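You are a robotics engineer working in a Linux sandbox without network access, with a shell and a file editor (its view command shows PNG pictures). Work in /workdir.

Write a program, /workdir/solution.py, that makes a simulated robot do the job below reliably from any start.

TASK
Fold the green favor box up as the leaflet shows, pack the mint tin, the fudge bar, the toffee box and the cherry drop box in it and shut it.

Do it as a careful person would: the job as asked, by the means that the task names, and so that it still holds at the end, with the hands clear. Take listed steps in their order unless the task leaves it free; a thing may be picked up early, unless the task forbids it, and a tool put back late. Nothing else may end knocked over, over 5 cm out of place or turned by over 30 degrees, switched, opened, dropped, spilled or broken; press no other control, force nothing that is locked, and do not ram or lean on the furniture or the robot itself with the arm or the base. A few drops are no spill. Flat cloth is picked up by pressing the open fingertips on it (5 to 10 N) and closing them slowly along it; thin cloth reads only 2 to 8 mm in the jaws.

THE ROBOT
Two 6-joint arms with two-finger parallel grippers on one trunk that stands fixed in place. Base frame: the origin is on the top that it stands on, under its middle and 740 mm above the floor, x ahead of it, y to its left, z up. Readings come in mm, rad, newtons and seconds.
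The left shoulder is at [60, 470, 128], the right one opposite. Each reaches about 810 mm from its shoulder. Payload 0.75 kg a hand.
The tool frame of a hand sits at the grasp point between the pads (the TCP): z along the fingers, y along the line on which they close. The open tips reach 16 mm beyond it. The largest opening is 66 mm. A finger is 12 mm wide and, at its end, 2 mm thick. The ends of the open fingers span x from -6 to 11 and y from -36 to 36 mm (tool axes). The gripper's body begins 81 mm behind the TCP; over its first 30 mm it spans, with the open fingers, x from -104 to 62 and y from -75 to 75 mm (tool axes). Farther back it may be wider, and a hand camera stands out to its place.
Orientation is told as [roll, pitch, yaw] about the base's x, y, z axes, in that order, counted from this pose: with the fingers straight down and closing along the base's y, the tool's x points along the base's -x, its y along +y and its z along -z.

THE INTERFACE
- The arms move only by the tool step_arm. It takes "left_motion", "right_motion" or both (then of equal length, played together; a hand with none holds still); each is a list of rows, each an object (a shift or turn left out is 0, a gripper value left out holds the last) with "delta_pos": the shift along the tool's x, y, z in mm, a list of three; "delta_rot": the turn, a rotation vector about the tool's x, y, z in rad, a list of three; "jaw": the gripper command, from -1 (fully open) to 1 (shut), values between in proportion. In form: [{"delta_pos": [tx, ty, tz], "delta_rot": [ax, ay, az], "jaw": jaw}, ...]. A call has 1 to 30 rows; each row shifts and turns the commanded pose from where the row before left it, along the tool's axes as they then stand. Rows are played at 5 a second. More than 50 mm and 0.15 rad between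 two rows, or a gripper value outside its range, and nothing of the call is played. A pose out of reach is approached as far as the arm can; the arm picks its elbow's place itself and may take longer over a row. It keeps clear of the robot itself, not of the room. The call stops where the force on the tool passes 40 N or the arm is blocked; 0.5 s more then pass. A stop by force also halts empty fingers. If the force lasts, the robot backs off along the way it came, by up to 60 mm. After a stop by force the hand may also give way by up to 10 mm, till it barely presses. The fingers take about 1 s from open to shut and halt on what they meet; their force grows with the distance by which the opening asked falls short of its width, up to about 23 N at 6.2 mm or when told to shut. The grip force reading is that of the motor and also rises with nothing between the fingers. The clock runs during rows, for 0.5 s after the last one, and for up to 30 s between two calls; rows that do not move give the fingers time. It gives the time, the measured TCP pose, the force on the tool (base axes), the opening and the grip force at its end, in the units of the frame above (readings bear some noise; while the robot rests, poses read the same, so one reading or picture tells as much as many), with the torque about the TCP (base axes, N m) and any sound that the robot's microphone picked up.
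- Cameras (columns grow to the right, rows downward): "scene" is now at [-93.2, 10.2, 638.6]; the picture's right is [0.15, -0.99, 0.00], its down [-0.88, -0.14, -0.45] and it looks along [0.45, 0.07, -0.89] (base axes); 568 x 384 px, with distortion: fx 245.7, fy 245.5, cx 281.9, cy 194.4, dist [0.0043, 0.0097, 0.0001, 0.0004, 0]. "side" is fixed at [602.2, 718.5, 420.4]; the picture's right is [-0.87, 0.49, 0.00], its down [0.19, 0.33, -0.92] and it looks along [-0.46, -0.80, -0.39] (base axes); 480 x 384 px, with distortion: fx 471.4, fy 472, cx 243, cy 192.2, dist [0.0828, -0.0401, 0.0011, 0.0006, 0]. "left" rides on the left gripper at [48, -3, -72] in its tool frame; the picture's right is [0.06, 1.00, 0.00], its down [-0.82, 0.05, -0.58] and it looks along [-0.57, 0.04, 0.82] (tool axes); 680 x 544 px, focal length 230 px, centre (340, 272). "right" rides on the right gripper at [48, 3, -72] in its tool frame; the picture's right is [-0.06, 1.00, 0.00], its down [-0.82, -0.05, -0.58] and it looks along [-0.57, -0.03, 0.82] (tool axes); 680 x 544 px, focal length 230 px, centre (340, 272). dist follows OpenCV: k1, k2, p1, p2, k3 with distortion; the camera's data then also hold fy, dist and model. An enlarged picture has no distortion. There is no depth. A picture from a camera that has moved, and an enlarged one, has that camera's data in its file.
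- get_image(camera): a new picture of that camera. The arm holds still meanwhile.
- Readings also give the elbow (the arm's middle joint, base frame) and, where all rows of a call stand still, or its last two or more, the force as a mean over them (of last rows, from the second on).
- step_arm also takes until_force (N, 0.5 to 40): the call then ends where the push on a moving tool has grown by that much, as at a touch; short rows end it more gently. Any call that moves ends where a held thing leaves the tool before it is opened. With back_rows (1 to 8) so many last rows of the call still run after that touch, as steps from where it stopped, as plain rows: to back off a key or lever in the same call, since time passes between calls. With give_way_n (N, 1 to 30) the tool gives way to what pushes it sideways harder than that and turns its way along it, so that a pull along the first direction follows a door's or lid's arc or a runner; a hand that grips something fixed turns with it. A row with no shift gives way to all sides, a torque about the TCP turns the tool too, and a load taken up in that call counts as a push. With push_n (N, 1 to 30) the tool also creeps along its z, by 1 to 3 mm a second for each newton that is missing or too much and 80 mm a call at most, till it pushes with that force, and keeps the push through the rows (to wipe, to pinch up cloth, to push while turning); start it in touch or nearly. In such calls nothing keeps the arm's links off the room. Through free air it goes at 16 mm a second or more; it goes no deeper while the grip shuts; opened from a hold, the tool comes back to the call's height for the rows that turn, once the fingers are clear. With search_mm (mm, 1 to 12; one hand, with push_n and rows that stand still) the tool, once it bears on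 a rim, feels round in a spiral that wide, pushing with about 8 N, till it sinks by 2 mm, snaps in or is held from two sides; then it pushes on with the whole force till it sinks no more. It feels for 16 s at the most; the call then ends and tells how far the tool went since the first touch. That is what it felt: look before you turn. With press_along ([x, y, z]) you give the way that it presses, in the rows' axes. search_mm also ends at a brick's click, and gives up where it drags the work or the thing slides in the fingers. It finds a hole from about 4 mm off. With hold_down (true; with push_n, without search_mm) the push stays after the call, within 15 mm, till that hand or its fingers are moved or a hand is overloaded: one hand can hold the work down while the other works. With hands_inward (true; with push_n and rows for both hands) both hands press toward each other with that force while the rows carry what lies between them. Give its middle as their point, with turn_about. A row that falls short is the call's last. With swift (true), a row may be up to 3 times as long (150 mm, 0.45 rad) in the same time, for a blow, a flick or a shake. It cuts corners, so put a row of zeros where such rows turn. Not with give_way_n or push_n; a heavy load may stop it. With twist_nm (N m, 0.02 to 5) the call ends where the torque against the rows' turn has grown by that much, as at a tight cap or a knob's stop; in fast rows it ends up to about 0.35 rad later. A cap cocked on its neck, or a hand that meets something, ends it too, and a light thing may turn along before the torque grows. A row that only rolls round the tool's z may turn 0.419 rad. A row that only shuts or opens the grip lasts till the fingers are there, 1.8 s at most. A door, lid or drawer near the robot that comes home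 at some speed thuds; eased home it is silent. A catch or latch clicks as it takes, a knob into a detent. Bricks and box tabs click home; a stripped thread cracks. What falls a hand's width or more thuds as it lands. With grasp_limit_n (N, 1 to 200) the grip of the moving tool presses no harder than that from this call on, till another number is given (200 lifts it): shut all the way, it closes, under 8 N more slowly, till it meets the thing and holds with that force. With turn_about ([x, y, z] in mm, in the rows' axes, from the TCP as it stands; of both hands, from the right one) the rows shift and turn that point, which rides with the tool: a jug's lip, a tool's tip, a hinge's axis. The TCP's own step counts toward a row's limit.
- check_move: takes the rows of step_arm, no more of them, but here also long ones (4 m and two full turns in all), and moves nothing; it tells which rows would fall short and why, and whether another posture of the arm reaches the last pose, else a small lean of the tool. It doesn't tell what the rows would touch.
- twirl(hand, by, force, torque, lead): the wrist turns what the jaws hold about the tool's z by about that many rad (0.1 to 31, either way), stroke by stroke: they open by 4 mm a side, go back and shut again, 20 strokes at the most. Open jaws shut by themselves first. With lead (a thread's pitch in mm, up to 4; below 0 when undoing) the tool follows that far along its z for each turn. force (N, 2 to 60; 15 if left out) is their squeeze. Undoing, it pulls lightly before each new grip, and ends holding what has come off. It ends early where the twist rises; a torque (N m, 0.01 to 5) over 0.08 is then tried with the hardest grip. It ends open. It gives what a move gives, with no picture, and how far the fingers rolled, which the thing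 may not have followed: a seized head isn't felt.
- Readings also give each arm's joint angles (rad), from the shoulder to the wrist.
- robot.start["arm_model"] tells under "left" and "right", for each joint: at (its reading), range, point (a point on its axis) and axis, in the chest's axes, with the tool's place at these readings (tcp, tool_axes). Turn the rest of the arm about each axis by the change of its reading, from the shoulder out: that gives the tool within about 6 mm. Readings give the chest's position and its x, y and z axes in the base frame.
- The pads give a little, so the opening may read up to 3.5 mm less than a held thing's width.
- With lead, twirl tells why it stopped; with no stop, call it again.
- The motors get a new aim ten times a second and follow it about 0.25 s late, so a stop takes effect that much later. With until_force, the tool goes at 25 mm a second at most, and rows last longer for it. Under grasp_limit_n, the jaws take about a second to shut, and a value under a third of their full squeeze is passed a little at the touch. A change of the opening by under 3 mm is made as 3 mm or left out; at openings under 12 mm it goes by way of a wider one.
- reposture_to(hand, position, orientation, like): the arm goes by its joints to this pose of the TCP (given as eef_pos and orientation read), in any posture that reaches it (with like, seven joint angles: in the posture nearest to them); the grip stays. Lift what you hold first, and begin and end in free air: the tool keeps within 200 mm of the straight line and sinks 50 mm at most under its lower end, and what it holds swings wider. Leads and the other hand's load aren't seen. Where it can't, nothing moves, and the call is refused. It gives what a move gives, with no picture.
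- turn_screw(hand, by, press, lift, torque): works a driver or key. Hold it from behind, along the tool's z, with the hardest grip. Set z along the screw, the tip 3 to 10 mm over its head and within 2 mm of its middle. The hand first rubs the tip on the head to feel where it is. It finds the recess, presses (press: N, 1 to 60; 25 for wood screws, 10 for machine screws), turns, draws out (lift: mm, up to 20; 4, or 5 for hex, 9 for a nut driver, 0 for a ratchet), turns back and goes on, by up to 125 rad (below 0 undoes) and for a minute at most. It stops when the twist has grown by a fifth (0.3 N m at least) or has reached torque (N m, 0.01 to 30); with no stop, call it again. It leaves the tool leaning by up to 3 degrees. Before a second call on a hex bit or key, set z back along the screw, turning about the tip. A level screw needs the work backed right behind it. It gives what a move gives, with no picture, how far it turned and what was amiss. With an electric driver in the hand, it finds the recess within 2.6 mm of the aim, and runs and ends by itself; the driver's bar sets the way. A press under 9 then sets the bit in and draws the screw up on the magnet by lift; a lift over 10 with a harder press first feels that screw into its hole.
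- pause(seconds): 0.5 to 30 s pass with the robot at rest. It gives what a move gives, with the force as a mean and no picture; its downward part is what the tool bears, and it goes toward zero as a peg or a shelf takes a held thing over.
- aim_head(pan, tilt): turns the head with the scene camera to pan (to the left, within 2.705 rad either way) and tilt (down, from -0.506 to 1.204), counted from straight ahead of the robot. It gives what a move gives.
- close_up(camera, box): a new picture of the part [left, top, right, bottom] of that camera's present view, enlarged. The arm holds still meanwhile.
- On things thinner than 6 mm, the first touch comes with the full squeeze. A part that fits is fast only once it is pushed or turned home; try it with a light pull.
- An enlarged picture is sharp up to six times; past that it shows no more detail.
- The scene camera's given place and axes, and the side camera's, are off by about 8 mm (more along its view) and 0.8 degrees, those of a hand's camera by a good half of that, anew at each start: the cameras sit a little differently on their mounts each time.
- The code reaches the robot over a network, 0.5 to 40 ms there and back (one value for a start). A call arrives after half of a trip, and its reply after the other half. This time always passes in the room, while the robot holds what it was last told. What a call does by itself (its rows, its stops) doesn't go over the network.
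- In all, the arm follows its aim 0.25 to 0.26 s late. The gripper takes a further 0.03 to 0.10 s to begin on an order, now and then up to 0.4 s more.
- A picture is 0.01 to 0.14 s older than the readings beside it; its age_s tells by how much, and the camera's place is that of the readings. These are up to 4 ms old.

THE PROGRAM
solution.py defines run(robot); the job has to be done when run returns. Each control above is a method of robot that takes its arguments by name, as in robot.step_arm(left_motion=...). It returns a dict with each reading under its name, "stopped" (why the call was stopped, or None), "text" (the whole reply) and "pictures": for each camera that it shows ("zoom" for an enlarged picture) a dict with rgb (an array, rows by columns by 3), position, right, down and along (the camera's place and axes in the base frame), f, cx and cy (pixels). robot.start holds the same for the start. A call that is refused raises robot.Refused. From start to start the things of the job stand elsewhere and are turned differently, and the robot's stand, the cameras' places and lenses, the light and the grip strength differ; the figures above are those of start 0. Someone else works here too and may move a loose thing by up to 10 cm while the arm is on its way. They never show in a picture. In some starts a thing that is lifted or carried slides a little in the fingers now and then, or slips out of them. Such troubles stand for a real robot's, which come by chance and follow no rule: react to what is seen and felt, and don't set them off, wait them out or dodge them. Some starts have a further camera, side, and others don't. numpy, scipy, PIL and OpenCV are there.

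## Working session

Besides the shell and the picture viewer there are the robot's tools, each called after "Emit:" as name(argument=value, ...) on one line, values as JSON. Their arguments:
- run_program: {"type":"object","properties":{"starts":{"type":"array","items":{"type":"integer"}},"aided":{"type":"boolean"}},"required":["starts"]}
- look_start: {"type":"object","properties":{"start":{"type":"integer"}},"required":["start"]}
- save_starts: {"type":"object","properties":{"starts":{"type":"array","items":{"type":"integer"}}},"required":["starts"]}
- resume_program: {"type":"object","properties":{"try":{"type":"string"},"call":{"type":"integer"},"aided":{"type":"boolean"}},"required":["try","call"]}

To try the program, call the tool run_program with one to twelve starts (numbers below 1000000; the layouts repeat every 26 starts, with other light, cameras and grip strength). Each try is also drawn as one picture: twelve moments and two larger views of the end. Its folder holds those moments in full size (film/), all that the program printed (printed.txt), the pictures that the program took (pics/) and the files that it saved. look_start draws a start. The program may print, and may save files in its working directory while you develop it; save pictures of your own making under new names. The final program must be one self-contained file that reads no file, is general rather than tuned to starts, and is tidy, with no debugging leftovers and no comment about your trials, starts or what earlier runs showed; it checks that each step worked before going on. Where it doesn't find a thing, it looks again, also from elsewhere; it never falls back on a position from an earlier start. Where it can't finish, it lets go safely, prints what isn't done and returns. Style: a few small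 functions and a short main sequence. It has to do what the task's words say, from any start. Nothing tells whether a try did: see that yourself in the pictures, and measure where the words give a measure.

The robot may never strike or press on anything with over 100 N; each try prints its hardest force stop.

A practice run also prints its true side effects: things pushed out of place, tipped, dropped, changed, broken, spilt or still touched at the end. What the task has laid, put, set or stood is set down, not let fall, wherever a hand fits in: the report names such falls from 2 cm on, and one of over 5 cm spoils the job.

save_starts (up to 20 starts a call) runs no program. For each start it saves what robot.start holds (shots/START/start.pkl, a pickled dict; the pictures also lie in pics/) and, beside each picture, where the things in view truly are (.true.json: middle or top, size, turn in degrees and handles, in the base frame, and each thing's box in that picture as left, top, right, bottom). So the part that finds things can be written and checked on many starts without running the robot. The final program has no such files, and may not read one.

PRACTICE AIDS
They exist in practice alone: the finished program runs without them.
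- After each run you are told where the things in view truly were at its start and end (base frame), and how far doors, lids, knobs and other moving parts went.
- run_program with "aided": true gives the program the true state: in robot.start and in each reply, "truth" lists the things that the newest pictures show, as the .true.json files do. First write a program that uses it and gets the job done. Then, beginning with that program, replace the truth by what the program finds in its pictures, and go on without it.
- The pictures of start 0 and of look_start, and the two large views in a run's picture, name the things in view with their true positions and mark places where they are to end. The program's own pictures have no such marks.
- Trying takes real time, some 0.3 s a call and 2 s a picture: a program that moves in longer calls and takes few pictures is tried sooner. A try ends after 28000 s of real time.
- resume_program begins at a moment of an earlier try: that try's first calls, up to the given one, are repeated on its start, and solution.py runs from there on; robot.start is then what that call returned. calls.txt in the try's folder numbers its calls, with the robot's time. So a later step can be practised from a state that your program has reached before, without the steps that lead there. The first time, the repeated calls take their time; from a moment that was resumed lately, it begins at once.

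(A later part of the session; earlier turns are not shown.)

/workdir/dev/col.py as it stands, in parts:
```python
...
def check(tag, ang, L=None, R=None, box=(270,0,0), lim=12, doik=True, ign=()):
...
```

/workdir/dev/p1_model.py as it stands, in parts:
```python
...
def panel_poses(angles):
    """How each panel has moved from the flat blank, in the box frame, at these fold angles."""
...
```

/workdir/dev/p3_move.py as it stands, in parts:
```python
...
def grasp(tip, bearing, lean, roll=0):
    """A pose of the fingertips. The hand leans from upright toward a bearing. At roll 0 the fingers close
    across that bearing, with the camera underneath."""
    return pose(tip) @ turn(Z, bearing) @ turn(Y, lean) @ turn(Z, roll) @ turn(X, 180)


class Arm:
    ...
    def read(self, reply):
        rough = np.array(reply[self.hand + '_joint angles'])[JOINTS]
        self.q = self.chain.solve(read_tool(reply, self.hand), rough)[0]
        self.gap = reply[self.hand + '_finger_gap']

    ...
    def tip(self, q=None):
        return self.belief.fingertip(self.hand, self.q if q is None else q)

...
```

```bash
cd /workdir; cat dev/p5_fold.py dev/p6_pack.py; cat dev/dbg.py; cat tmp/e.py; cat dev/mk.sh dev/last.sh
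```

```text
# ---------------------------------------------------------------- folding

def polar(centre, radius, angle, below=0):
    """A point of a panel that has turned up by an angle about centre, as (outward, up), or one below it."""
    c, s = np.cos(np.radians(angle)), np.sin(np.radians(angle))
    return centre[0] + radius * c + below * s, centre[1] + radius * s - below * c


def raised(T, height):
    return pose((0, 0, height)) @ T


def backed(T, distance):
    return T @ pose((0, 0, -distance))


def press(rig, spots, force=9, clear=45):
    """Sets fingertips down on the card."""
    rig.move({arm: [raised(T, clear), raised(T, 8)] for arm, T in spots.items()})
    rig.move({arm: [T] for arm, T in spots.items()}, speed=40)
    rig.move({arm: [T] for arm, T in spots.items()}, push={arm: (0, 0, -force) for arm in spots})


def lift_off(rig, *arms, height=60):
    rig.move({arm: [arm.goal, raised(arm.goal, 10)] for arm in arms}, speed=60)
    rig.move({arm: [raised(arm.goal, height)] for arm in arms})


def stand_by(rig, *arms):
    """Takes hands aside, out of the head's sight of the box."""
    rig.swing({arm: grasp((290, 300 * arm.side, 170), -45 * arm.side + 180, 5) for arm in arms})


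def look(rig, shift=4, yaw=2, **folds):
    """Finds the box anew from the head."""
    rig.belief.reset('box', [shift, shift, 0.01, 0.01, 0.01, yaw])
    view = rig.scene_view(np.vstack([apply(T, EDGE_POINT[EDGE_PANEL == k]) for k, T in enumerate(rig.belief.panels())]))
    share = view.fit_box((20, 12, 8, 4, 2))
    log('look', round(share, 2), rig.belief['box'], {k: round(v) for k, v in rig.belief.angles().items() if abs(v) > 1})
    if share < 0.35:
        raise Failed('the box is not as expected')
    return share


def expect(rig, spread, angles):
    for name, angle in angles.items():
        rig.belief.reset(name, spread, angle)


def drag(rig, arms, x, y):
    """Slides the box to a place, squarely, under fingertips that press on it."""
    for _ in range(4):
        now = rig.belief['box']
        if np.hypot(x - now[0], y - now[1]) < 4 and abs(now[5]) < 2:
            return
        box, goal = rig.belief.box(), pose((x, y, 0))
        way = [between(box, goal, share) @ np.linalg.inv(box) for share in (0.25, 0.5, 0.75, 1)]
        rig.move({arm: [pose(apply(T, arm.goal[:3, 3]), arm.goal[:3, :3]) for T in way] for arm in arms},
                 speed=50, push={arm: arm.push for arm in arms})
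        rig.belief.x[rig.belief.index['box']] = x, y, 0, 0, 0, 0
        look(rig, 8, 4)
    raise Failed('the box does not slide into place')


def square_up(rig, x, y):
    spots = {arm: arm.at((-10, 70, 3), 90, 30, 90) for arm in rig.arms}
    rig.swing({arm: raised(T, 60) for arm, T in spots.items()}, gap={arm: 0 for arm in rig.arms})
    press(rig, spots, 4)
    drag(rig, rig.arms, x, y)
    lift_off(rig, *rig.arms)


def raise_front(rig):
    """Folds the front wall up with a finger from under its overhang, and past upright so that it stays."""
    left, right = rig.arms

    def finger(radius, angle):
        x, z = polar((FLOOR_X, CARD / 2), radius, angle)
        return right.at((x, 35, z), 52, 50 - 0.2 * max(0, angle - 90))

    hold = left.at((-35, 0, 3.5), 110, 35)
    rig.swing({left: raised(hold, 50), right: raised(finger(85, 0), 60)}, gap={left: OPEN, right: 0})
    press(rig, {left: hold})
    look(rig)
    rig.move({right: [finger(85, 10), finger(78, -12)]})
    rig.move({right: [finger(50, -17)]}, speed=40)
    rig.move({right: [finger(46, angle) for angle in np.linspace(-10, 165, 15)]}, speed=60)
    state(rig, 'over')
    rig.wait(18)
    rig.move({right: [finger(46, angle) for angle in (150, 130, 110, 90)] + [finger(90, 70)]})
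    rig.move({arm: [raised(arm.goal, 10), raised(arm.goal, 100)] for arm in rig.arms})
    stand_by(rig, *rig.arms)
    expect(rig, 5, {'front': 90, 'front ear+': -14, 'front ear-': -14})


def slide(rig, arm, x, yaw):
    """Takes the box by its front wall and slides it along the table to a place straight ahead."""
    start = rig.belief['box']
    spot = apply(panel_poses(rig.belief.angles())['front'], (92, 32, CARD / 2))
    grip = rig.belief.box() @ grasp((*spot[:2], 30), 0, 0, -90)
    rig.swing({arm: backed(grip, 60)}, gap={arm: 40})
    rig.move({arm: [grip]}, speed=80)
    rig.settle(arm, within=1.5)
    rig.grip({arm: 0}); state(rig, 'gripped')
    held = np.linalg.inv(rig.belief.box()) @ grip
    way = np.linspace((start[0], start[1], start[5]), (x, 0, yaw), 13)[1:]
    way[:, :2] += ((245, 20) - way[:, :2]) * np.minimum(1, 1.3 * np.sin(np.radians(way[:, 2:])) ** 2)
    rig.move({arm: [pose((a, b, 1)) @ turn(Z, c) @ held for a, b, c in way]}, speed=70)
    rig.grip({arm: 30})
    rig.move({arm: [backed(arm.goal, 70)]})
    rig.belief.x[rig.belief.index['box']] = x, 0, 0, 0, 0, yaw


def raise_back(rig):
    """Folds the back wall up, and past upright, by a wing of the overhanging lid."""
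    left, right = rig.arms

    def wing(back, lid, out=0):
        box = rig.belief.box()
        return box @ panel_poses({'back': back, 'lid': lid})['lid'] @ np.linalg.inv(box) \
            @ right.at((-170, 98 + out, CARD / 2), 100, 90, -90)

    hold = left.at((14, -40, 3.5), 0, 14, 180)
    rig.swing({left: raised(hold, 75), right: raised(wing(0, 0, 50), 130)}, gap={left: OPEN, right: OPEN})
    press(rig, {left: hold})
    rig.move({right: [wing(0, -4, 50), wing(0, -4)]}, speed=80)
    rig.grip({right: 0})
    forward = rig.belief.box()[:3, 0]
    rig.move({right: [wing(back, 0) for back in np.linspace(10, 80, 7)]}, speed=70, push={right: Z}); state(rig, '80')
    rig.move({right: [wing(95, -15), wing(110, -33)]}, speed=40, push={right: 3 * forward - 2 * Z}); state(rig, '110')
    rig.move({right: [wing(123, -48), wing(137, -62)]}, speed=40, push={right: 2.5 * forward - 6 * Z}); full(rig, '137')
    rig.move({right: [wing(150, -68)]}, speed=20, push={right: -15 * Z}); full(rig, 'over')
    rig.wait(18); full(rig, 'waited')
    rig.move({right: [wing(135, -60), wing(104, -48)]}, speed=70)
    rig.grip({right: 50}); full(rig, 'open')
    rig.move({right: [wing(92, -42), wing(92, -42, 60)]}, speed=70); full(rig, 'out')
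    lift_off(rig, left, height=100)
    stand_by(rig, left, right)
    expect(rig, 6, {'back': 88, 'lid': -42, 'back ear+': -25, 'back ear-': -25})


def hold_front(rig, arm):
    """Pinches the front wall, holding it upright and the box on the table."""
    x = apply(panel_poses(rig.belief.angles())['front'], (92, 0, CARD / 2))[0]
    over = arm.at((x, 48, 28), 90, 15, 180)
    box = rig.belief.box()
    hold = box @ turn(Y, 2.5, (FLOOR_X, 0, 0)) @ np.linalg.inv(box) @ arm.at((FLOOR_X, 48, 28), 90, 15, 180)
    rig.swing({arm: backed(over, 60)}, gap={arm: 40})
    rig.move({arm: [over]}, speed=80)
    rig.settle(arm, within=1.5)
    rig.move({arm: [hold]}, speed=10, gap={arm: 0})
    expect(rig, 2, {'front': 88})


def let_go(rig, *arms, gap=40):
    rig.grip({arm: gap for arm in arms})
    rig.move({arm: [backed(arm.goal, 70)] for arm in arms})


def fold_ear(rig, arm, wall):
    """Sweeps an ear inward, far enough that it springs back to square."""
    name = f"{wall} ear{'+' if arm.facing > 0 else '-'}"
    end = 1 if wall == 'front' else -1

    def finger(angle):
        ear = panel_poses({**rig.belief.angles(), name: angle})[name]
        x, y, _ = apply(ear, (end * 76, arm.facing * 129, -7))
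        if wall == 'front':
            return arm.at((x, abs(y), 18), 105, 20, 165)
        bearing, lean = (np.interp(angle, (55, 90, 125, 160), v) for v in ((90, 90, 55, 35), (40, 24, 15, 18)))
        return arm.at((x, abs(y), 18), bearing, lean, 290 - bearing)

    start = rig.belief[name][0] - 18
    rig.swing({arm: raised(backed(finger(start), 45), 30)}, gap={arm: 0})
    rig.move({arm: [backed(finger(start), 45), finger(start)]})
    rig.move({arm: [finger(angle) for angle in np.linspace(start, 158, 10)[1:]]}, speed=70)
    rig.wait(5); full(rig, name)
    rig.move({arm: [finger(angle) for angle in (140, 115, 90, 70)]})
    rig.move({arm: [backed(arm.goal, 30), raised(backed(arm.goal, 30), 40)]}); full(rig, 'rest')
    expect(rig, 10, {name: 88})


def fold_ears(rig):
    for arm, other in (rig.arms[::-1], rig.arms):
        hold_front(rig, other); state(rig, 'held')
        if other is rig.left:
            shift = pose((230 - rig.belief['box'][0], -rig.belief['box'][1], 0))
            rig.move({other: [raised(shift @ other.goal, 1), shift @ other.goal]}, speed=70)
            rig.belief.x[rig.belief.index['box'][:2]] = 230, 0; state(rig, 'slid')
        for wall in ('back', 'front'):
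            fold_ear(rig, arm, wall)
        if other is rig.left:
            let_go(rig, other); state(rig, 'let go')


def right_back(rig, arm):
    """Draws the back wall upright again by an ear: the inner walls roll over only between upright walls."""
    def ear(back):
        box = rig.belief.box()
        return box @ turn(Y, back - 90, (-FLOOR_X, 0, CARD / 2)) @ np.linalg.inv(box) \
            @ arm.at((-27, 90, 24), 90, 0, 90) @ turn(Y, 20)

    rig.swing({arm: backed(ear(84), 65)}, gap={arm: 40})
    rig.move({arm: [ear(84)]}, speed=80)
    rig.grip({arm: 0}); full(rig, 'ear')
    rig.move({arm: [ear(95)]}, speed=30, push={arm: -3 * Z}); full(rig, 'upright')
    let_go(rig, arm); full(rig, 'righted')
    expect(rig, 2, {'back': 88})


def astride(arm, y, z, lean=48, gap=0):
    return arm.at((12, y, z), 90, lean, -90, gap)


def roll_side(rig, arm, other, heel):
    """Raises an outer wall and rolls its inner wall over the ears. The other hand holds the box, and tilts
    it about its far end, the heel, to let a finger under the card."""
    rig.swing({arm: astride(arm, 228, 60)}, gap={arm: 0})
    rig.move({arm: [astride(arm, 222, 7)]}, speed=80)
    rig.settle(arm, within=1.5)
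    box, hold = rig.belief.box(), other.goal
    tilted = box @ turn(X, 5 * arm.facing, (0, -heel * arm.facing, 0)) @ np.linalg.inv(box) @ hold
    rig.move({other: [raised(tilted, 4)]}, speed=30); full(rig, 'lifted')
    rig.move({arm: [astride(arm, 188, 8)]}, speed=50)
    rig.move({other: [hold], arm: [astride(arm, 185, 20)]}, speed=30, push={other: -4 * Z})
    rig.move({arm: [astride(arm, 176, 42)]}, speed=60)
    rig.grip({arm: 48})
    rig.move({arm: [astride(arm, *polar((FLOOR_Y, 1.5), 89, a), 48, -48) for a in (55, 70, 85, 95)]}, speed=70); full(rig, 'up')
    rig.move({arm: [astride(arm, y, z, lean, 48) for y, z, lean in ((103, 48, 48), (98, 38, 45), (97, 36, 28), (97, 33, 10))]},
             speed=60); full(rig, 'down')


def lock_side(rig, arm):
    for gap, y, z in ((44, 96, 18), (40, 96, 7), (30, 96, 7), (22, 96, 7), (16, 95, 7), (11, 95, 7)):
        rig.move({arm: [astride(arm, y, z, 1, gap)]}, speed=40, gap={arm: gap}); rig.wait(0.5); full(rig, f'gap {gap}')
    rig.grip({arm: 0}); full(rig, 'shut')


# ---------------------------------------------------------------- packing

def over(place, height, tilt=0):
    """The grasp across a sweet that lies at x, y with its length along a bearing, tilted along that length."""
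    return grasp((*place[:2], height), place[2], tilt)


def best_grasp(rig, arm, place, then):
    """The half turn and the tilt with which the hand reaches both a sweet and the place where it is to go."""
    for tilt in (0, 10, -10, 18, -18, 26, -26):
        options = []
        for half in (0, 180):
            try:
                start, end = (arm.posture_for(over(p, 8, tilt)) for p in (place + (0, 0, half), then))
                options.append((abs(start[5] - end[5]), half))
            except Failed:
                pass
        for _, half in sorted(options):
            nearer = np.r_[place[:2] + 8 * unit(arm.chain.points[0][:2] - place[:2]), place[2] + half]
            if rig.clear(arm, [over(nearer, z, tilt) for z in np.linspace(108, 4, 11)]):
                return half, tilt
    raise Failed('a sweet lies out of reach')


def pick(rig, arm, name, then):
    for _ in range(4):
        place = where(rig, name)
        half, tilt = best_grasp(rig, arm, place, then)
        grip = over(place + (0, 0, half), 8, tilt)
        rig.swing({arm: raised(grip, 100)}, gap={arm: OPEN})
        rig.move({arm: [raised(grip, 30)]})
        if np.abs(where(rig, name, arm) - place).max() < 5:
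            break
        rig.move({arm: [raised(grip, 100)]})
    rig.settle(arm, within=1.5)
    rig.move({arm: [grip]}, speed=60)
    rig.settle(arm, within=1.2)
    rig.grip({arm: 0}); state(rig, 'gripped')
    rig.move({arm: [raised(grip, 100)]})
    return tilt


def pack(rig, arm, name, width, x, y, shove):
    spot = np.r_[apply(rig.belief.box(), (x, y, 0))[:2], rig.belief['box'][5] + 90 * arm.facing]
    down = over(spot, 8 + CARD, pick(rig, arm, name, spot))
    rig.swing({arm: raised(down, 70)})
    rig.move({arm: [raised(down, 20)]}, speed=80)
    rig.settle(arm)
    rig.move({arm: [down]}, speed=40); full(rig, 'down')
    rig.grip({arm: width + 4})
    rig.move({arm: [raised(down, 25)]}, speed=80)
    if shove:
        ahead, home = (rig.belief.box() @ over((a, y, 90 * arm.facing), 9) for a in (x + width / 2 + 14, width - 49))
        rig.move({arm: [raised(down, 26), raised(ahead, 25)]}, gap={arm: 0}, speed=40)
        rig.move({arm: [ahead, home]}, speed=50); full(rig, 'shoved')
        rig.move({arm: [raised(between(home, ahead, 0.2), 10)]})
    rig.move({arm: [raised(arm.goal, 75)]}); full(rig, 'out')


# ---- development only
import pickle, sys, time, os
np.set_printoptions(precision=1, suppress=True, linewidth=220)
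LOG = open('log.txt', 'w') if __name__ != '__main__' else sys.stdout
def log(*a):
    print(*a, file=LOG); LOG.flush()
def overlay(view, name=None):
    im = view.picture.rgb[..., ::-1].copy()
    which, locate, normal = view.outline()
    for u, v in locate(): im[int(v + .5), int(u + .5)] = (0, 0, 255)
    if name: cv2.imwrite(name, im)
    return im
def true_box(truth):
    M={'left front ear':(79.1,-113.4),'right front ear':(79.1,113.4),'left outer wall':(0,-120.1),'right outer wall':(0,120.1),'left wall top':(0,-149.8),'right wall top':(0,149.8),'left inner wall':(0,-179.1),'right inner wall':(0,179.1),'left back ear':(-79.1,-113.4),'right back ear':(-79.1,113.4),'':(0,0)}
    A=[];B=[]
    for t in truth:
        n=t['name'][len('green favor box '):]
        if t['name'].startswith('green') and n in M: A.append(complex(*M[n]));B.append(complex(*t['centre'][:2]))
    A=np.array(A);B=np.array(B); r=((B-B.mean())*np.conj(A-A.mean())).sum(); r/=abs(r); o=B.mean()-r*A.mean()
    return np.array([o.real,o.imag,np.degrees(np.angle(r))])
TN = {'front wall':'front','back wall':'back','lid':'lid'}
for w_, m_ in (('left','-'),('right','+')):
    TN.update({w_+' front ear':'front ear'+m_, w_+' back ear':'back ear'+m_, w_+' outer wall':'outer'+m_, w_+' wall top':'top'+m_, w_+' inner wall':'inner'+m_, w_+' lid wing':'wing'+m_})
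def truth_line(reply):
    out = []
    for t in reply.get('truth') or []:
        n = t['name'][len('green favor box '):]
        if t['name'] == 'green favor box': out.insert(0, f"box{t['centre']}y{t['yaw']-90:.0f}t{t['tilt']}")
        elif 'now' in t and abs(t['now']) > 0.5: out.append(f"{TN.get(n, n)}={t['now']:.0f}")
    return ' '.join(out)
class Counted:
    def __init__(self, robot, n=0):
        self.r, self.n, self.start, self.last = robot, n, robot.start, robot.start
        self.Refused = robot.Refused
    def __getattr__(self, k):
        def f(**a):
            self.n += 1; self.last = getattr(self.r, k)(**a)
            if 'sound' in self.last['text'] or 'click' in self.last['text']: log('  SOUND', [l for l in self.last['text'].split('\n') if 'sound' in l or 'click' in l])
            if k == 'step_arm' and 'short' in self.last['text']: log('  SHORT', [l[:200] for l in self.last['text'].split('\n') if 'short' in l])
            return self.last
        return f
def ckpt(rig, name):
    robot = rig.robot; rig.robot = None
    d = dict(n=robot.n, rig={k: v for k, v in rig.__dict__.items() if k not in ('belief', 'arms', 'left', 'right', 'scene')}, scene=rig.scene.__dict__,
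             x=rig.belief.x, P=rig.belief.P, start=rig.first, arms=[{k: v for k, v in a.__dict__.items() if k not in ('belief', 'chain')} for a in rig.arms])
    pickle.dump(d, open(f'ck_{name}.pkl', 'wb')); rig.robot = robot; log('CKPT', name, 'call', robot.n, 't', rig.reply['time_s'])
def fresh(robot):
    rig = Rig(Counted(robot)); rig.first = robot.start; return rig
def restore(robot, path):
    d = pickle.load(open(path, 'rb'))
    class F: start = d['start']
    rig = Rig(F); rig.__dict__.update(d['rig']); rig.robot = Counted(robot, d['n']); rig.belief.x, rig.belief.P = d['x'], d['P']; rig.scene.__dict__ = d['scene']
    for a, s in zip(rig.arms, d['arms']): s.pop('goal', 0); a.__dict__.update(s)
    return rig
SNAPS = []
LAST = {}
def state(rig, tag=''):
    B = np.linalg.inv(rig.belief.box()); I = lambda v: ','.join(str(int(round(x))) for x in v)
    arms = [f"{a.hand[0].upper()} {I((B @ a.tip())[:3, 3])} e{I(B[:3,:3] @ (a.tip() - a.goal)[:3, 3])} F{I(rig.reply[a.hand + '_force'])} g{a.gap:.0f}" for a in rig.arms if a.tip()[2, 3] < 160]
    now = truth_now(rig.robot.last); new = {k: v for k, v in now.items() if np.abs(np.subtract(LAST.get(k, 0), v)).max() > 1.4}; LAST.update(new)
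    log(f'{tag:8s}', *arms, '|', *[f'{k}={I(np.atleast_1d(v))}' for k, v in new.items()])
def truth_now(reply):
    out = {}
    for t in reply.get('truth') or []:
        n = t['name'][len('green favor box '):]
        if t['name'] == 'green favor box': out['box'] = (*t['centre'], t['yaw'] - 90, t['tilt'])
        elif 'now' in t: out[TN.get(n, n)] = t['now']
        elif not t['name'].startswith('green') and 'yaw' in t: out[t['name'][:5]] = (*t['centre'], t['yaw'])
    return out
def snap(rig, tag='', at=(0, 0, 30), size=330, cams=('side', 'scene')):
    P = apply(rig.belief.box(), at); ims = []
    for cam in cams:
        if cam in HANDS:
            im = rig.robot.get_image(camera=cam)['pictures'][cam]['rgb']
        else:
            pic = rig.first['pictures'][cam]; H, W = pic['rgb'].shape[:2]; d = P - pic['position']; z = d @ pic['along']
            c = np.array([pic['cx'] + pic['f'] * (d @ pic['right']) / z, pic['cy'] + pic['f'] * (d @ pic['down']) / z]); w = min(W, size * pic['f'] / z); h = w * H / W
            x = float(np.clip(c[0] - w / 2, 0, W - w)); y = float(np.clip(c[1] - h / 2, 0, H - h))
            im = rig.robot.close_up(camera=cam, box=[x, y, x + w, y + h])['pictures']['zoom']['rgb']
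        im = cv2.resize((255 * (im[..., ::-1] / 255.) ** .75).astype(np.uint8), (400, 300), interpolation=cv2.INTER_AREA)
        cv2.putText(im, tag, (4, 16), 0, .55, (0, 0, 255), 2); SNAPS.append(im)
    n = 4 if len(SNAPS) > 3 else len(SNAPS); L = SNAPS + [0 * SNAPS[0]] * (-len(SNAPS) % n)
    cv2.imwrite('snaps.png', np.vstack([np.hstack(L[i:i + n]) for i in range(0, len(L), n)]))
    state(rig, tag)
def run(robot):
    import traceback
    try: experiment(robot)
    except Exception: log(traceback.format_exc()[-900:])
TRACE = []
_play = Rig.play
def play(self, rows, gap=None, **o):
    _play(self, rows, gap, **o)
    for arm in rows:
        TRACE.append(dict(hand=arm.hand, q=arm.q.copy(), aim=arm.aim.copy(), sent=arm.chain.solve(arm.command, arm.aim)[0], heading=arm.heading.copy(), push=arm.push.copy(), t=self.reply['time_s'], F=self.reply[arm.hand + '_force'], tip=arm.tip(), n=len(rows[arm])))
    pickle.dump(TRACE, open('trace.pkl', 'wb'))
Rig.play = play
def full(rig, tag):
    t = rig.robot.get_image(camera='side')['truth'] if 'side' in rig.first['pictures'] else []
    rig.robot.get_image(camera='scene'); rig.robot.last = {'truth': t + rig.robot.last['truth']}; state(rig, tag)
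def where(rig, name, arm=None):
    t = [t for t in rig.robot.get_image(camera=arm.hand if arm else 'scene')['truth'] if t['name'].startswith(name)][0]
    return np.array([t['centre'][0], t['centre'][1] - 3, t['yaw']])
def experiment(robot):
    rig = restore(robot, '/workdir/runs/038_start24/ck_two.pkl'); L, R = rig.arms
    expect(rig, 2, {'outer+': 89.5, 'outer-': 89.5, 'top+': 81, 'top-': 81, 'inner+': 98, 'inner-': 98})
    rig.belief.x[rig.belief.index['box']] = 229, -1, 0, 0, 0, -181
    for arm, name, width, x, y, shove in ((R, 'fudge', 34, -8, 39, 1), (L, 'cherry', 36, -7, -38, 1), (R, 'mint', 40, 8, 33, 0), (L, 'toffee', 42, 8, -35, 0)):
        pack(rig, arm, name, width, x, y, shove); stand_by(rig, arm)
    snap(rig, 'packed', size=260); ckpt(rig, 'packed')
#!/bin/bash
# usage: mk.sh < experiment
cd /workdir; cat dev/p[0-9]_*.py dev/dbg.py - > solution.py
#!/bin/bash
cd /workdir; d=$(ls -d runs/* | tail -1); echo $d; rm -f tmp/v.png; cp $d/snaps.png tmp/v.png 2>/dev/null; cat $d/log.txt
```

```bash
cd /workdir; cat dev/col.py dev/dry.py; ls runs/043_start24 runs/043_start24/film | head -50; cat runs/043_start24/log.txt | tail -30; ls pics tmp | head -80
```

```text
import pickle, glob, itertools
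for f in sorted(glob.glob('/workdir/dev/p[1-4]_*.py')): exec(open(f).read())
from scipy.spatial import ConvexHull
np.set_printoptions(precision=0, suppress=True, linewidth=200)
ST = pickle.load(open('/workdir/shots/24/start.pkl','rb')); CH = {h: Chain(ST,h) for h in HANDS}
def cube(x,y,z): return np.array(list(itertools.product(x,y,z)),float)
def parts(gap):
    P = {}
    for s,n in ((1,'f+'),(-1,'f-')):
        g = gap/2
        f = np.vstack([cube((-5.5,5.5),(g,g+2.5),(0,)), cube((-22,17.5),(g,g+24.5),(-50,))])
        P[n] = f*(1,s,1)
        P[n+'u'] = np.vstack([cube((-22,17.5),(g+2,g+24.5),(-50,)), cube((-27,24),(g+3,g+27),(-68,)), cube((-24,18),(g,g+27),(-95,))])*(1,s,1)
    P['rail'] = cube((-24,20),(-75,75),(-95,-119)); P['motor'] = cube((-30,30),(-38,38),(-119,-216))
    P['d405'] = np.vstack([cube((-107,-60),(-23,23),(-100,-145)), cube((-20,),(-23,23),(-115,-150))]); P['cam'] = cube((26,60),(-19,19),(-76,-110))
    return P
def hull(p): return ConvexHull(p).equations
def dist(p, eq): return (p @ eq[:,:3].T + eq[:,3]).max(1)
def surf(p):
    h = ConvexHull(p); out=[]
    for t in h.simplices:
        a,b,c = p[t]; n = max(2,int(max(np.linalg.norm(a-b),np.linalg.norm(a-c),np.linalg.norm(b-c))/7))
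        out += [a+(b-a)*i/n+(c-a)*j/n for i in range(n+1) for j in range(n+1-i)]
    return np.array(out)
_C = {}
def model(gap):
    if gap not in _C: _C[gap] = {n:(hull(p),surf(p),p) for n,p in parts(gap).items()}
    return _C[gap]
PP = {}
for k,n in enumerate(NAMES):
    r,c = np.nonzero(PANEL_MAP[::3,::3]==k); o=np.array(PANELS[n][3],float)
    e=np.vstack([np.linspace(a,b,2+int(np.linalg.norm(a-b)/2)) for a,b in zip(o,np.roll(o,-1,0))])
    q=np.vstack([np.c_[c*3-280,r*3-240],e]); PP[n]=np.c_[q,np.full(len(q),1.5)]
def ik(h, T):
    ch=CH[h]; best=None
    for r6 in (0,1.5,-1.5):
      for r4 in (0,):
        sh=ch.points[1]; d=T[:3,3]-216*T[:3,2]-sh
        q0=ch.rest.copy(); q0[3]=r4; q0[5]=r6
        q,m=ch.solve(T@np.linalg.inv(FINGERTIP),q0)
        marg=np.minimum(q-ch.range[:,0],ch.range[:,1]-q).min()
        sc=m*10+(0 if marg>0.05 else 100)+abs(q[3])+0.1*abs(q[5])+(50 if q[4]<0 else 0)
        if best is None or sc<best[0]: best=(sc,q,m,marg,np.linalg.norm(d))
    return best[1:]
def check(tag, ang, L=None, R=None, box=(270,0,0), lim=12, doik=True, ign=()):
    B = pose((box[0],box[1],0))@turn(Z,box[2]); poses = panel_poses(ang); out=[]
    pts = {n: apply(poses[n],PP[n]) for n in NAMES}
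    for h,a in (('left',L),('right',R)):
        if a is None: continue
        T,gap = a; M=model(gap); I=np.linalg.inv(T); s=h[0].upper()+':'
        if doik:
            q,m,marg,reach = ik(h,B@T); s+=f'q{np.degrees(q)} r{reach:.0f}'+(' UNREACH' if m>1 else '')+(' LIMIT' if marg<0.05 else '')
        for n,(eq,sf,v) in M.items():
            z=apply(T,v)[:,2].min()
            if z<lim and n[0]!='f' or z<-0.5 or (z<4 and n[-1]=='u'): s+=f' {n}/table{z:.0f}'
            ds=[(dist(apply(I,p),eq).min()-1.5,pn) for pn,p in pts.items() if p[:,2].max()>=4 and not (n[0]=='f' and any(k in pn for k in ign))]
            if ds and min(ds)[0]<lim: s+=f' {n}/{min(ds)[1]}:{min(ds)[0]:.0f}'
            w=apply(B@T,sf); d=(np.hypot(w[:,0]-(30-0.2*w[:,2]),w[:,1])-np.where(w[:,2]<25,45,20)).min()
            if d<25: s+=f' {n}/pole{d:.0f}'
        out.append(s)
    if L is not None and R is not None:
        d,n=min((dist(apply(np.linalg.inv(L[0])@R[0],sf),eq).min(),a+'-'+b) for a,(eq,_,_) in model(L[1]).items() for b,(_,sf,_) in model(R[1]).items())
        out.append(f'hands {d:.0f} {n}')
    print(tag, ' | '.join(out))
def G(tip,bearing,lean,roll=0,gap=0,finger=0): return grasp(tip,bearing,lean,roll)@pose((0,-finger*gap/2,0)), gap
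def cs(a): return np.cos(np.radians(a)), np.sin(np.radians(a))
def GT(tip,bearing,lean,roll,gap=0,finger=0,tilt=0):
    return grasp(tip,bearing,lean,roll)@turn(Y,tilt)@pose((0,-finger*gap/2,0)), gap
# dry run: a fake robot that follows commands exactly; checks reach and joint limits
import pickle, sys, numpy as np
src=open('/workdir/solution.py').read()
import os; os.chdir('/workdir/tmp')
__name__='__main__'
exec(src)
class Fake:
    class Refused(Exception): pass
    def __init__(s, start): s.start=start; s.rig=None; s.t=0
    def rep(s, dt=0):
        s.t+=dt; r={'stopped':None,'text':'','time_s':s.t}
        for a in s.rig.arms:
            T=a.chain.forward(a.aim); r[a.hand+'_eef_pos']=T[:3,3]; r[a.hand+'_orientation']=Rotation.from_matrix(T[:3,:3]@np.diag([-1.,1,-1])).as_euler('xyz')
            r[a.hand+'_joint angles']=np.insert(a.aim,2,0); r[a.hand+'_finger_gap']=GAP[a.hand]; r[a.hand+'_force']=[0,0,0]
        return r
    def step_arm(s, **k):
        for h in HANDS:
            for r in k.get(h+'_motion',[]):
                if 'jaw' in r: GAP[h]=max(2,(1-r['jaw'])*33)
                if np.linalg.norm(r.get('delta_pos',0))>50 or np.linalg.norm(r.get('delta_rot',0))>0.15: print('ROW TOO LONG',h,r)
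        return s.rep(0.5+0.2*len([v for kk,v in k.items() if 'motion' in kk][0]))
    def pause(s, seconds): return s.rep(seconds)
GAP={'left':66,'right':66}
def look(*a,**k): return 1
def snap(rig, tag='', *a, **k): state(rig,tag)
def state(rig, tag=''):
    print(f'{tag:10s} t{rig.reply["time_s"]:.0f}', *[f"{a.hand[0]} tip{np.round(a.goal[:3,3]).astype(int)} q{np.round(np.degrees(a.aim)).astype(int)}" for a in rig.arms])
def ckpt(*a): pass
def dry(box, **angles):
    f=Fake(pickle.load(open('/workdir/shots/24/start.pkl','rb'))); rig=fresh(f); f.rig=rig
    rig.belief.x[rig.belief.index['box']]=box[0],box[1],0,0,0,box[2]; expect(rig,1,angles); return rig
exec(sys.stdin.read())
runs/043_start24:
calls.txt
ck_packed.pkl
film
film.png
log.txt
pics
printed.txt
snaps.png
solution.py
trace.pkl

runs/043_start24/film:
00_347s.png
01_353s.png
02_371s.png
03_379s.png
04_406s.png
05_412s.png
06_420s.png
07_423s.png
08_446s.png
09_474s.png
10_474s.png
11_481s.png
check every row is in reach
check every row is in reach
gripped  R -23,238,7 e1,1,-1 F0,0,4 g33 | box=229,2,2,-181,0 mint =26,-306,9,116 fudge=249,-235,9,-64 toffe=63,251,9,23 cherr=72,339,9,111 outer+=90 top+=80 inner+=99 front ear+=90 back=89 front=89 top-=82 lid=-41
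down     R -8,39,10 e0,0,-1 F0,2,2 g33 | fudge=236,-36,13,-92 inner-=97 back ear-=90
shoved   R -15,40,9 e0,1,0 F-5,-8,0 g0 | box=231,2,1,-181,0 fudge=265,-36,11,-90
out      R -6,38,91 e2,-1,-3 F0,-1,-5 g0 |
check left hand would fall short: row 15, 16, 17, 18 (row 15: the arm would meet the r
check left hand would fall short: row 13, 14, 15, 16, 17, 18 (row 13: the arm would me
check left hand would fall short: row 14, 15, 16, 17, 18 (row 14: the arm would meet t
check left hand would fall short: row 15, 16, 17, 18 (row 15: the arm would meet the r
check left hand would fall short: row 17, 18 (row 17: the arm would meet the robot's b
check left hand would fall short: row 10, 11, 12, 13, 14, 15, 16, 17, 18 (row 10: the 
check left hand would fall short: row 13, 14, 15, 16, 17, 18 (row 13: the arm would me
check every row is in reach
gripped  L 163,-334,7 e0,0,-1 F-1,3,1 g35 | cherr=67,336,9,112 front ear-=90 outer-=90
down     L -9,-33,31 e-2,5,20 F-1,8,28 g35 | box=233,-6,1,-179,0 fudge=268,-43,11,-88 cherr=236,38,33,-91
shoved   L -13,-38,10 e0,0,1 F-4,8,0 g0 | cherr=264,42,11,-89
out      L -3,-37,91 e2,1,-3 F-1,0,-4 g0 |
check every row is in reach
gripped  R 198,310,9 e0,-1,1 F1,-2,0 g39 | leafl=-218,-105,133,84
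down     R 8,33,11 e0,0,0 F2,2,3 g39 | mint =220,-28,12,91
out      R 10,31,109 e2,-2,-2 F1,-1,-4 g44 | box=230,-7,2,-181,0 mint =218,-29,12,90 fudge=265,-45,12,-91 cherr=262,40,12,-91
check every row is in reach
gripped  L 172,-246,8 e1,0,0 F0,-2,0 g41 |
down     L 8,-38,15 e0,-3,4 F0,-1,8 g41 | box=230,-5,1,-181,0 toffe=220,46,15,89
out      L 9,-36,109 e1,-1,-2 F0,1,-3 g46 | mint =219,-27,12,89 fudge=265,-42,12,-91 toffe=218,47,12,91 cherr=265,42,12,-91
packed   |
CKPT packed call 402 t 480.4
pics:

tmp:
c.py
cal1.pkl
e.py
m0.png
m1.png
m2.png
rect.npy
rect.png
trace.pkl
v.png
```

View /workdir/runs/043_start24/snaps.png

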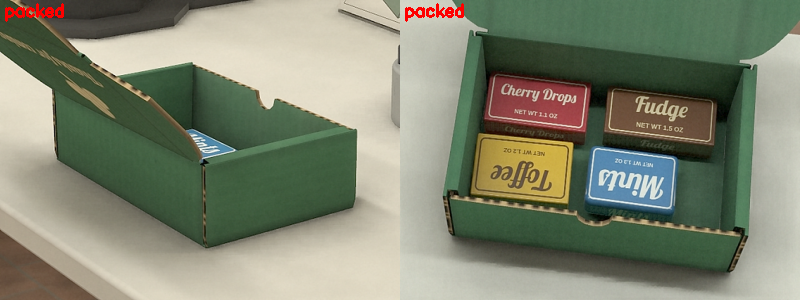

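```bash
cd /workdir; ls runs/00*/ runs/004_start0/pics runs/003_start0/pics runs/005_start0/pics | head -70; python3 -c "
import json
d=json.load(open('shots/24/pics/000_scene.true.json'))
for t in d['things']:
    if any(k in t['name'] for k in ('lid','tuck','wing','favor box')) and not any(k in t['name'] for k in ('ear','wall')): print(t)
"
```

```text
runs/003_start0/:
a_back.png
a_back2.png
a_back3.png
a_scene.png
a_side.png
a_side2.png
calls.txt
film
film.png
pics
printed.txt
solution.py

runs/003_start0/pics:
000_left.json
000_left.png
000_right.json
000_right.png
000_scene.json
000_scene.png
000_side.json
000_side.png
001_zoom.json
001_zoom.png
002_zoom.json
002_zoom.png
003_zoom.json
003_zoom.png
005_scene.json
005_scene.png
007_scene.json
007_scene.png
009_scene.json
009_scene.png

runs/004_start0/:
calls.txt
film
film.png
l0.png
l1.png
l2.png
l3.png
l4.png
l5.png
l6.png
l7.png
l8.png
pics
printed.txt
solution.py

runs/004_start0/pics:
000_left.json
000_left.png
000_right.json
000_right.png
000_scene.json
000_scene.png
000_side.json
000_side.png
001_zoom.json
001_zoom.png
002_zoom.json
002_zoom.png
003_zoom.json
003_zoom.png
004_zoom.json
004_zoom.png
{'name': 'green favor box', 'centre': [223.0, -11.0, 2.0], 'size': [186.0, 108.0, 3.0], 'yaw': 93.0, 'tilt': 0, 'foot_top_z': [0.0, 3.0], 'box': [268, 150, 338, 190]}
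{'name': 'green favor box inside', 'top': [219.0, -11.0, 3.0], 'size': [142.0, 81.0], 'yaw': 93.0}
```

```bash
cd /workdir; python3 -c "
import json
d=json.load(open('shots/24/pics/000_scene.true.json'))
for t in d['things']:
    print({k:v for k,v in t.items() if k!='box'})
" | cut -c1-230; python3 -c "
import cv2
for n in ('a_back','a_back2','a_back3'): print(cv2.imread('runs/003_start0/'+n+'.png').shape)"
```

```text
{'name': 'green favor box', 'centre': [223.0, -11.0, 2.0], 'size': [186.0, 108.0, 3.0], 'yaw': 93.0, 'tilt': 0, 'foot_top_z': [0.0, 3.0]}
{'name': 'mint tin', 'centre': [26.0, -306.0, 9.0], 'size': [60.0, 40.0, 17.0], 'yaw': 116.0, 'tilt': 0, 'foot_top_z': [0.0, 17.0]}
{'name': 'green favor box inside', 'top': [219.0, -11.0, 3.0], 'size': [142.0, 81.0], 'yaw': 93.0}
{'name': 'fudge bar', 'centre': [167.0, -274.0, 9.0], 'size': [75.0, 34.0, 17.0], 'yaw': -66.0, 'tilt': 0, 'foot_top_z': [0.0, 17.0]}
{'name': 'toffee box', 'centre': [62.0, 231.0, 9.0], 'size': [65.0, 42.0, 17.0], 'yaw': -8.0, 'tilt': 0, 'foot_top_z': [0.0, 17.0]}
{'name': 'cherry drop box', 'centre': [72.0, 339.0, 9.0], 'size': [70.0, 36.0, 17.0], 'yaw': 111.0, 'tilt': 0, 'foot_top_z': [0.0, 17.0]}
{'name': 'green favor box left front ear', 'centre': [308.0, -120.0, 2.0], 'handles': [[305.0, -139.0, 2.0]], 'moves': 'turns', 'axis': [-1.0, -0.05, 0.0], 'pivot': [309.0, -96.0, 2.0], 'now': -0.0, 'shut_open': [90.0, 0.0]}
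{'name': 'green favor box right front ear', 'centre': [296.0, 107.0, 2.0], 'handles': [[291.0, 125.0, 2.0]], 'moves': 'turns', 'axis': [1.0, 0.05, 0.0], 'pivot': [299.0, 83.0, 2.0], 'now': -0.0, 'shut_open': [90.0, 0.0]}
{'name': 'green favor box left outer wall', 'centre': [230.0, -131.0, 2.0], 'moves': 'turns', 'axis': [-1.0, -0.05, 0.0], 'pivot': [228.0, -104.0, 2.0], 'now': -0.0, 'shut_open': [90.0, 0.0]}
{'name': 'green favor box left wall top', 'centre': [231.0, -161.0, 2.0], 'moves': 'turns', 'axis': [-1.0, -0.05, 0.0], 'pivot': [231.0, -157.0, 2.0], 'now': 0.0, 'shut_open': [90.0, 0.0]}
{'name': 'green favor box left inner wall', 'centre': [233.0, -190.0, 2.0], 'handles': [[234.0, -208.0, 2.0]], 'moves': 'turns', 'axis': [-1.0, -0.05, 0.0], 'pivot': [231.0, -164.0, 2.0], 'now': 0.0, 'shut_open': [90.0, 0.0]}
{'name': 'green favor box right outer wall', 'centre': [216.0, 109.0, 2.0], 'moves': 'turns', 'axis': [1.0, 0.05, 0.0], 'pivot': [218.0, 82.0, 2.0], 'now': -0.0, 'shut_open': [90.0, 0.0]}
{'name': 'green favor box right wall top', 'centre': [215.0, 139.0, 2.0], 'moves': 'turns', 'axis': [1.0, 0.05, 0.0], 'pivot': [215.0, 135.0, 2.0], 'now': 0.0, 'shut_open': [90.0, 0.0]}
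{'name': 'green favor box front wall', 'centre': [303.0, -7.0, 2.0], 'moves': 'turns', 'axis': [0.05, -1.0, 0.0], 'pivot': [277.0, -8.0, 2.0], 'now': 0.0, 'shut_open': [90.0, 0.0]}
{'name': 'green favor box right inner wall', 'centre': [213.0, 168.0, 2.0], 'handles': [[212.0, 186.0, 2.0]], 'moves': 'turns', 'axis': [1.0, 0.05, 0.0], 'pivot': [215.0, 142.0, 2.0], 'now': 0.0, 'shut_open': [90.0, 0.0]}
{'name': 'green favor box left back ear', 'centre': [150.0, -129.0, 2.0], 'handles': [[155.0, -147.0, 2.0]], 'moves': 'turns', 'axis': [-1.0, -0.05, 0.0], 'pivot': [147.0, -105.0, 2.0], 'now': 0.0, 'shut_open': [90.0, 0.0]}
(384, 568, 3)
(384, 568, 3)
(384, 568, 3)
```

View /workdir/runs/004_start0/l0.png

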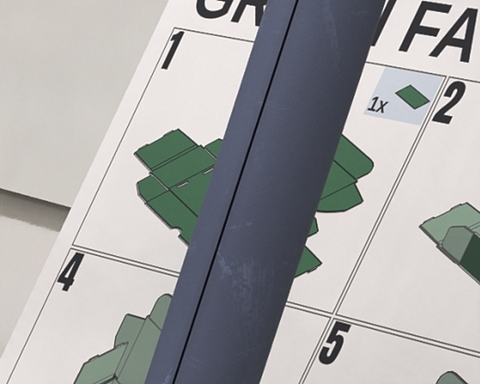

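```bash
cd /workdir; python3 -c "
import cv2,numpy as np,glob
fs=sorted(glob.glob('runs/004_start0/l[1-8].png'))
ims=[cv2.resize(cv2.imread(f),(300,240)) for f in fs]
cv2.imwrite('tmp/v.png',np.vstack([np.hstack(ims[:4]),np.hstack(ims[4:8])]))"; ls runs/005_start0 runs/006_start5 runs/007_start5 | head -60
```

```text
runs/005_start0:
calls.txt
film
film.png
pics
printed.txt
solution.py

runs/006_start5:
calls.txt
f0.pkl
f0.png
film
film.png
log.txt
pics
printed.txt
solution.py
t0.pkl
t0.png
t1.pkl
t1.png
t2.pkl
t2.png
t3.pkl
t3.png
t4.pkl
t4.png
t5.pkl
t5.png
t6.pkl
t6.png
t7.pkl
t7.png
t8.pkl
t8.png
whole.pkl
whole.png

runs/007_start5:
calls.txt
f0.pkl
f0.png
f0h.pkl
f0h.png
f0w.pkl
f0w.png
f1.pkl
f1.png
f1h.pkl
f1h.png
f1w.pkl
f1w.png
f2.pkl
f2.png
f2h.pkl
f2h.png
f2w.pkl
f2w.png
f3.pkl
```

View /workdir/tmp/v.png

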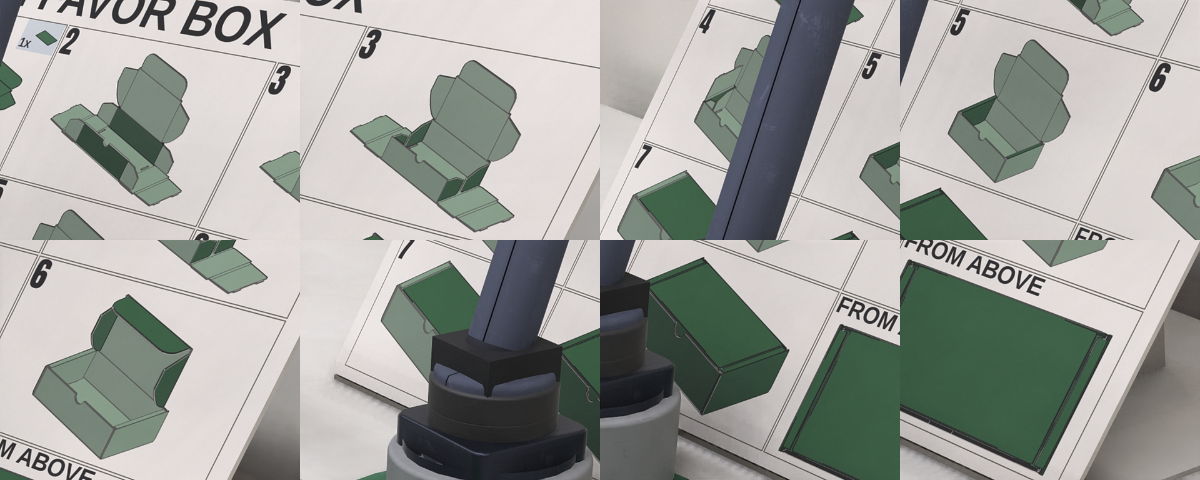

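```bash
cd /workdir; cat >> dev/col.py <<'E'
TRAY = {'front':90,'back':90}
for m_ in '+-': TRAY.update({'front ear'+m_:90,'back ear'+m_:90,'outer'+m_:89.5,'top'+m_:81,'inner'+m_:98})
def PN(name, ang, side, tip, bearing, lean, roll, gap=3):
    return panel_poses(ang)[name] @ grasp((tip[0], side*tip[1], tip[2]), side*bearing, lean, side*roll), gap
E
cat > tmp/c.py <<'E'
exec(open('/workdir/dev/col.py').read())
B=(230,0,180)
for th in (-41,-15):
  for tu in (0,55,112):
    a={**TRAY,'lid':th,'tuck':tu}
    check(f'th{th} tuck{tu}',a,L=PN('tuck',a,-1,(-235,50,1.5),110,90,-90),R=PN('lid',a,1,(-160,52,1.5),95,90,-90),box=B,ign=('tuck',))
for th in (-15,10):
 for al in (130,145):
  for wl,wr in ((0,0),(55,0),(110,0),(55,55),(55,110)):
    a={**TRAY,'lid':th,'tuck':58,'wing-':wl,'wing+':wr}
    check(f'th{th} al{al} w{wl},{wr}',a,L=PN('wing-',a,-1,(-170,102,1.5),al,90,-90),R=PN('wing+',a,1,(-170,102,1.5),al,90,-90),box=B,ign=('wing',))
E
python3 tmp/c.py
```

```text
th-41 tuck0 L:q[ 31.  23. 102.  87.  67. -79.] r424 | R:q[  37.   27.  123.  118.   70. -112.] r339 f+/wing+:-0 f+u/wing+:1 f-/lid:-0 f-u/wing+:1 cam/wing+:7 | hands 119 f+-f+
th-41 tuck55 L:q[  39.    9.  118.  102.   44. -139.] r360 | R:q[  37.   27.  123.  118.   70. -112.] r339 f+/wing+:-0 f+u/wing+:1 f-/lid:-0 f-u/wing+:1 cam/wing+:7 | hands 111 f+-f+
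th-41 tuck112 L:q[ 48.  12. 133. -30. -51. -55.] r298 f+/lid:11 f-/wing-:8 f-u/wing-:8 cam/wing-:8 | R:q[  37.   27.  123.  118.   70. -112.] r339 f+/wing+:-0 f+u/wing+:1 f-/lid:-0 f-u/wing+:1 cam/wing+:7 | hands 96 f+-f+
th-15 tuck0 L:q[  38.    8.  115.   90.   52. -102.] r372 | R:q[  40.   21.  128.  122.   67. -139.] r316 f+/lid:-0 f+u/wing+:1 f-/wing+:-0 f-u/wing+:1 cam/wing+:7 | hands 119 f+-f+
th-15 tuck55 L:q[  50.   -0.  131.  129.   35. -184.] r305 LIMIT | R:q[  40.   21.  128.  122.   67. -139.] r316 f+/lid:-0 f+u/wing+:1 f-/wing+:-0 f-u/wing+:1 cam/wing+:7 | hands 111 f+-f+
th-15 tuck112 L:q[ 55.  13. 139. 164.  65.  91.] r267 f+/lid:11 f-/wing-:8 f-u/wing-:8 cam/wing-:8 | R:q[  40.   21.  128.  122.   67. -139.] r316 f+/lid:-0 f+u/wing+:1 f-/wing+:-0 f-u/wing+:1 cam/wing+:7 | hands 96 f+-f+
th-15 al130 w0,0 L:q[ 36.   7. 117.  65.  52. -87.] r363 | R:q[ 36.   7. 117.  65.  52. -87.] r363 | hands 167 f+-f+
th-15 al130 w55,0 L:q[ 65.  -2. 120. -27.  28.  54.] r349 | R:q[ 36.   7. 117.  65.  52. -87.] r363 | hands 121 d405-d405
th-15 al130 w110,0 L:q[ 76.  24.  82. -35.  84. 101.] r493 f+/tuck:8 f+u/tuck:10 f-/tuck:5 f-u/tuck:1 rail/tuck:10 | R:q[ 36.   7. 117.  65.  52. -87.] r363 | hands 93 rail-f+
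th-15 al130 w55,55 L:q[ 65.  -2. 120. -27.  28.  54.] r349 | R:q[ 65.  -3. 120. -27.  28.  54.] r349 | hands 104 rail-f+u
th-15 al130 w55,110 L:q[ 65.  -2. 120. -27.  28.  54.] r349 | R:q[ 76.  24.  82. -35.  84. 101.] r493 f+/tuck:5 f+u/tuck:1 f-/tuck:8 f-u/tuck:10 rail/tuck:10 | hands 36 rail-rail
th-15 al145 w0,0 L:q[ 41.   9. 106.  42.  58. -65.] r408 f+/lid:12 f-/lid:12 | R:q[ 41.   9. 106.  42.  58. -65.] r408 f+/lid:12 f-/lid:12 | hands 117 d405-d405
th-15 al145 w55,0 L:q[ 60.   3. 108.  -4.  45.  30.] r398 f+/lid:12 f-/tuck:11 f-u/tuck:11 | R:q[ 41.   9. 106.  42.  58. -65.] r408 f+/lid:12 f-/lid:12 | hands 90 d405-d405
th-15 al145 w110,0 L:q[ 70.  23.  79. -21.  84.  92.] r503 f+/tuck:2 f+u/tuck:1 f-/tuck:-1 f-u/tuck:-13 rail/tuck:9 | R:q[ 41.   9. 106.  42.  58. -65.] r408 f+/lid:12 f-/lid:12 | hands 62 rail-d405
th-15 al145 w55,55 L:q[ 60.   3. 108.  -4.  45.  30.] r398 f+/lid:12 f-/tuck:11 f-u/tuck:11 | R:q[ 60.   3. 108.  -4.  45.  30.] r398 f+/tuck:11 f+u/tuck:11 f-/lid:12 | hands 83 rail-f+u
th-15 al145 w55,110 L:q[ 60.   3. 108.  -4.  45.  30.] r398 f+/lid:12 f-/tuck:11 f-u/tuck:11 | R:q[ 70.  23.  79. -21.  84.  92.] r503 f+/tuck:-1 f+u/tuck:-13 f-/tuck:2 f-u/tuck:1 rail/tuck:9 | hands 21 rail-rail
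th10 al130 w0,0 L:q[  47.   -5.  130.   72.   27. -107.] r304 | R:q[  47.   -5.  131.   72.   27. -107.] r304 | hands 167 f+-f+
th10 al130 w55,0 L:q[ 82.   0. 131. -87.  41. 111.] r301 | R:q[  47.   -5.  131.   72.   27. -107.] r304 | hands 121 d405-d405
th10 al130 w110,0 L:q[ 88.  27.  92. -56.  88. 126.] r462 f+/tuck:8 f+u/tuck:10 f-/tuck:5 f-u/tuck:1 rail/tuck:10 | R:q[  47.   -5.  131.   72.   27. -107.] r304 | hands 93 rail-f+
th10 al130 w55,55 L:q[ 82.   0. 131. -87.  41. 111.] r301 | R:q[ 82.   0. 131. -87.  41. 111.] r301 | hands 104 rail-f+u
th10 al130 w55,110 L:q[ 82.   0. 131. -87.  41. 111.] r301 | R:q[ 88.  27.  92. -56.  87. 126.] r462 f+/tuck:5 f+u/tuck:1 f-/tuck:8 f-u/tuck:10 rail/tuck:10 | hands 36 rail-rail
th10 al145 w0,0 L:q[ 54.  -4. 121.  26.  31. -58.] r346 f+/lid:12 f-/lid:12 | R:q[ 54.  -4. 121.  26.  31. -58.] r345 f+/lid:12 f-/lid:12 | hands 117 d405-d405
th10 al145 w55,0 L:q[ 77.  -0. 122. -53.  40.  77.] r344 f+/lid:12 f-/tuck:11 f-u/tuck:11 | R:q[ 54.  -4. 121.  26.  31. -58.] r345 f+/lid:12 f-/lid:12 | hands 90 d405-d405
th10 al145 w110,0 L:q[ 83.  21.  92. -45.  80. 118.] r462 f+/tuck:2 f+u/tuck:1 f-/tuck:-1 f-u/tuck:-13 rail/tuck:9 | R:q[ 54.  -4. 121.  26.  31. -58.] r345 f+/lid:12 f-/lid:12 | hands 62 rail-d405
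th10 al145 w55,55 L:q[ 77.  -0. 122. -53.  40.  77.] r344 f+/lid:12 f-/tuck:11 f-u/tuck:11 | R:q[ 77.  -0. 122. -53.  40.  77.] r343 f+/tuck:11 f+u/tuck:11 f-/lid:12 | hands 83 rail-f+u
th10 al145 w55,110 L:q[ 77.  -0. 122. -53.  40.  77.] r344 f+/lid:12 f-/tuck:11 f-u/tuck:11 | R:q[ 83.  21.  92. -45.  80. 118.] r461 f+/tuck:-1 f+u/tuck:-13 f-/tuck:2 f-u/tuck:1 rail/tuck:9 | hands 21 rail-rail
```

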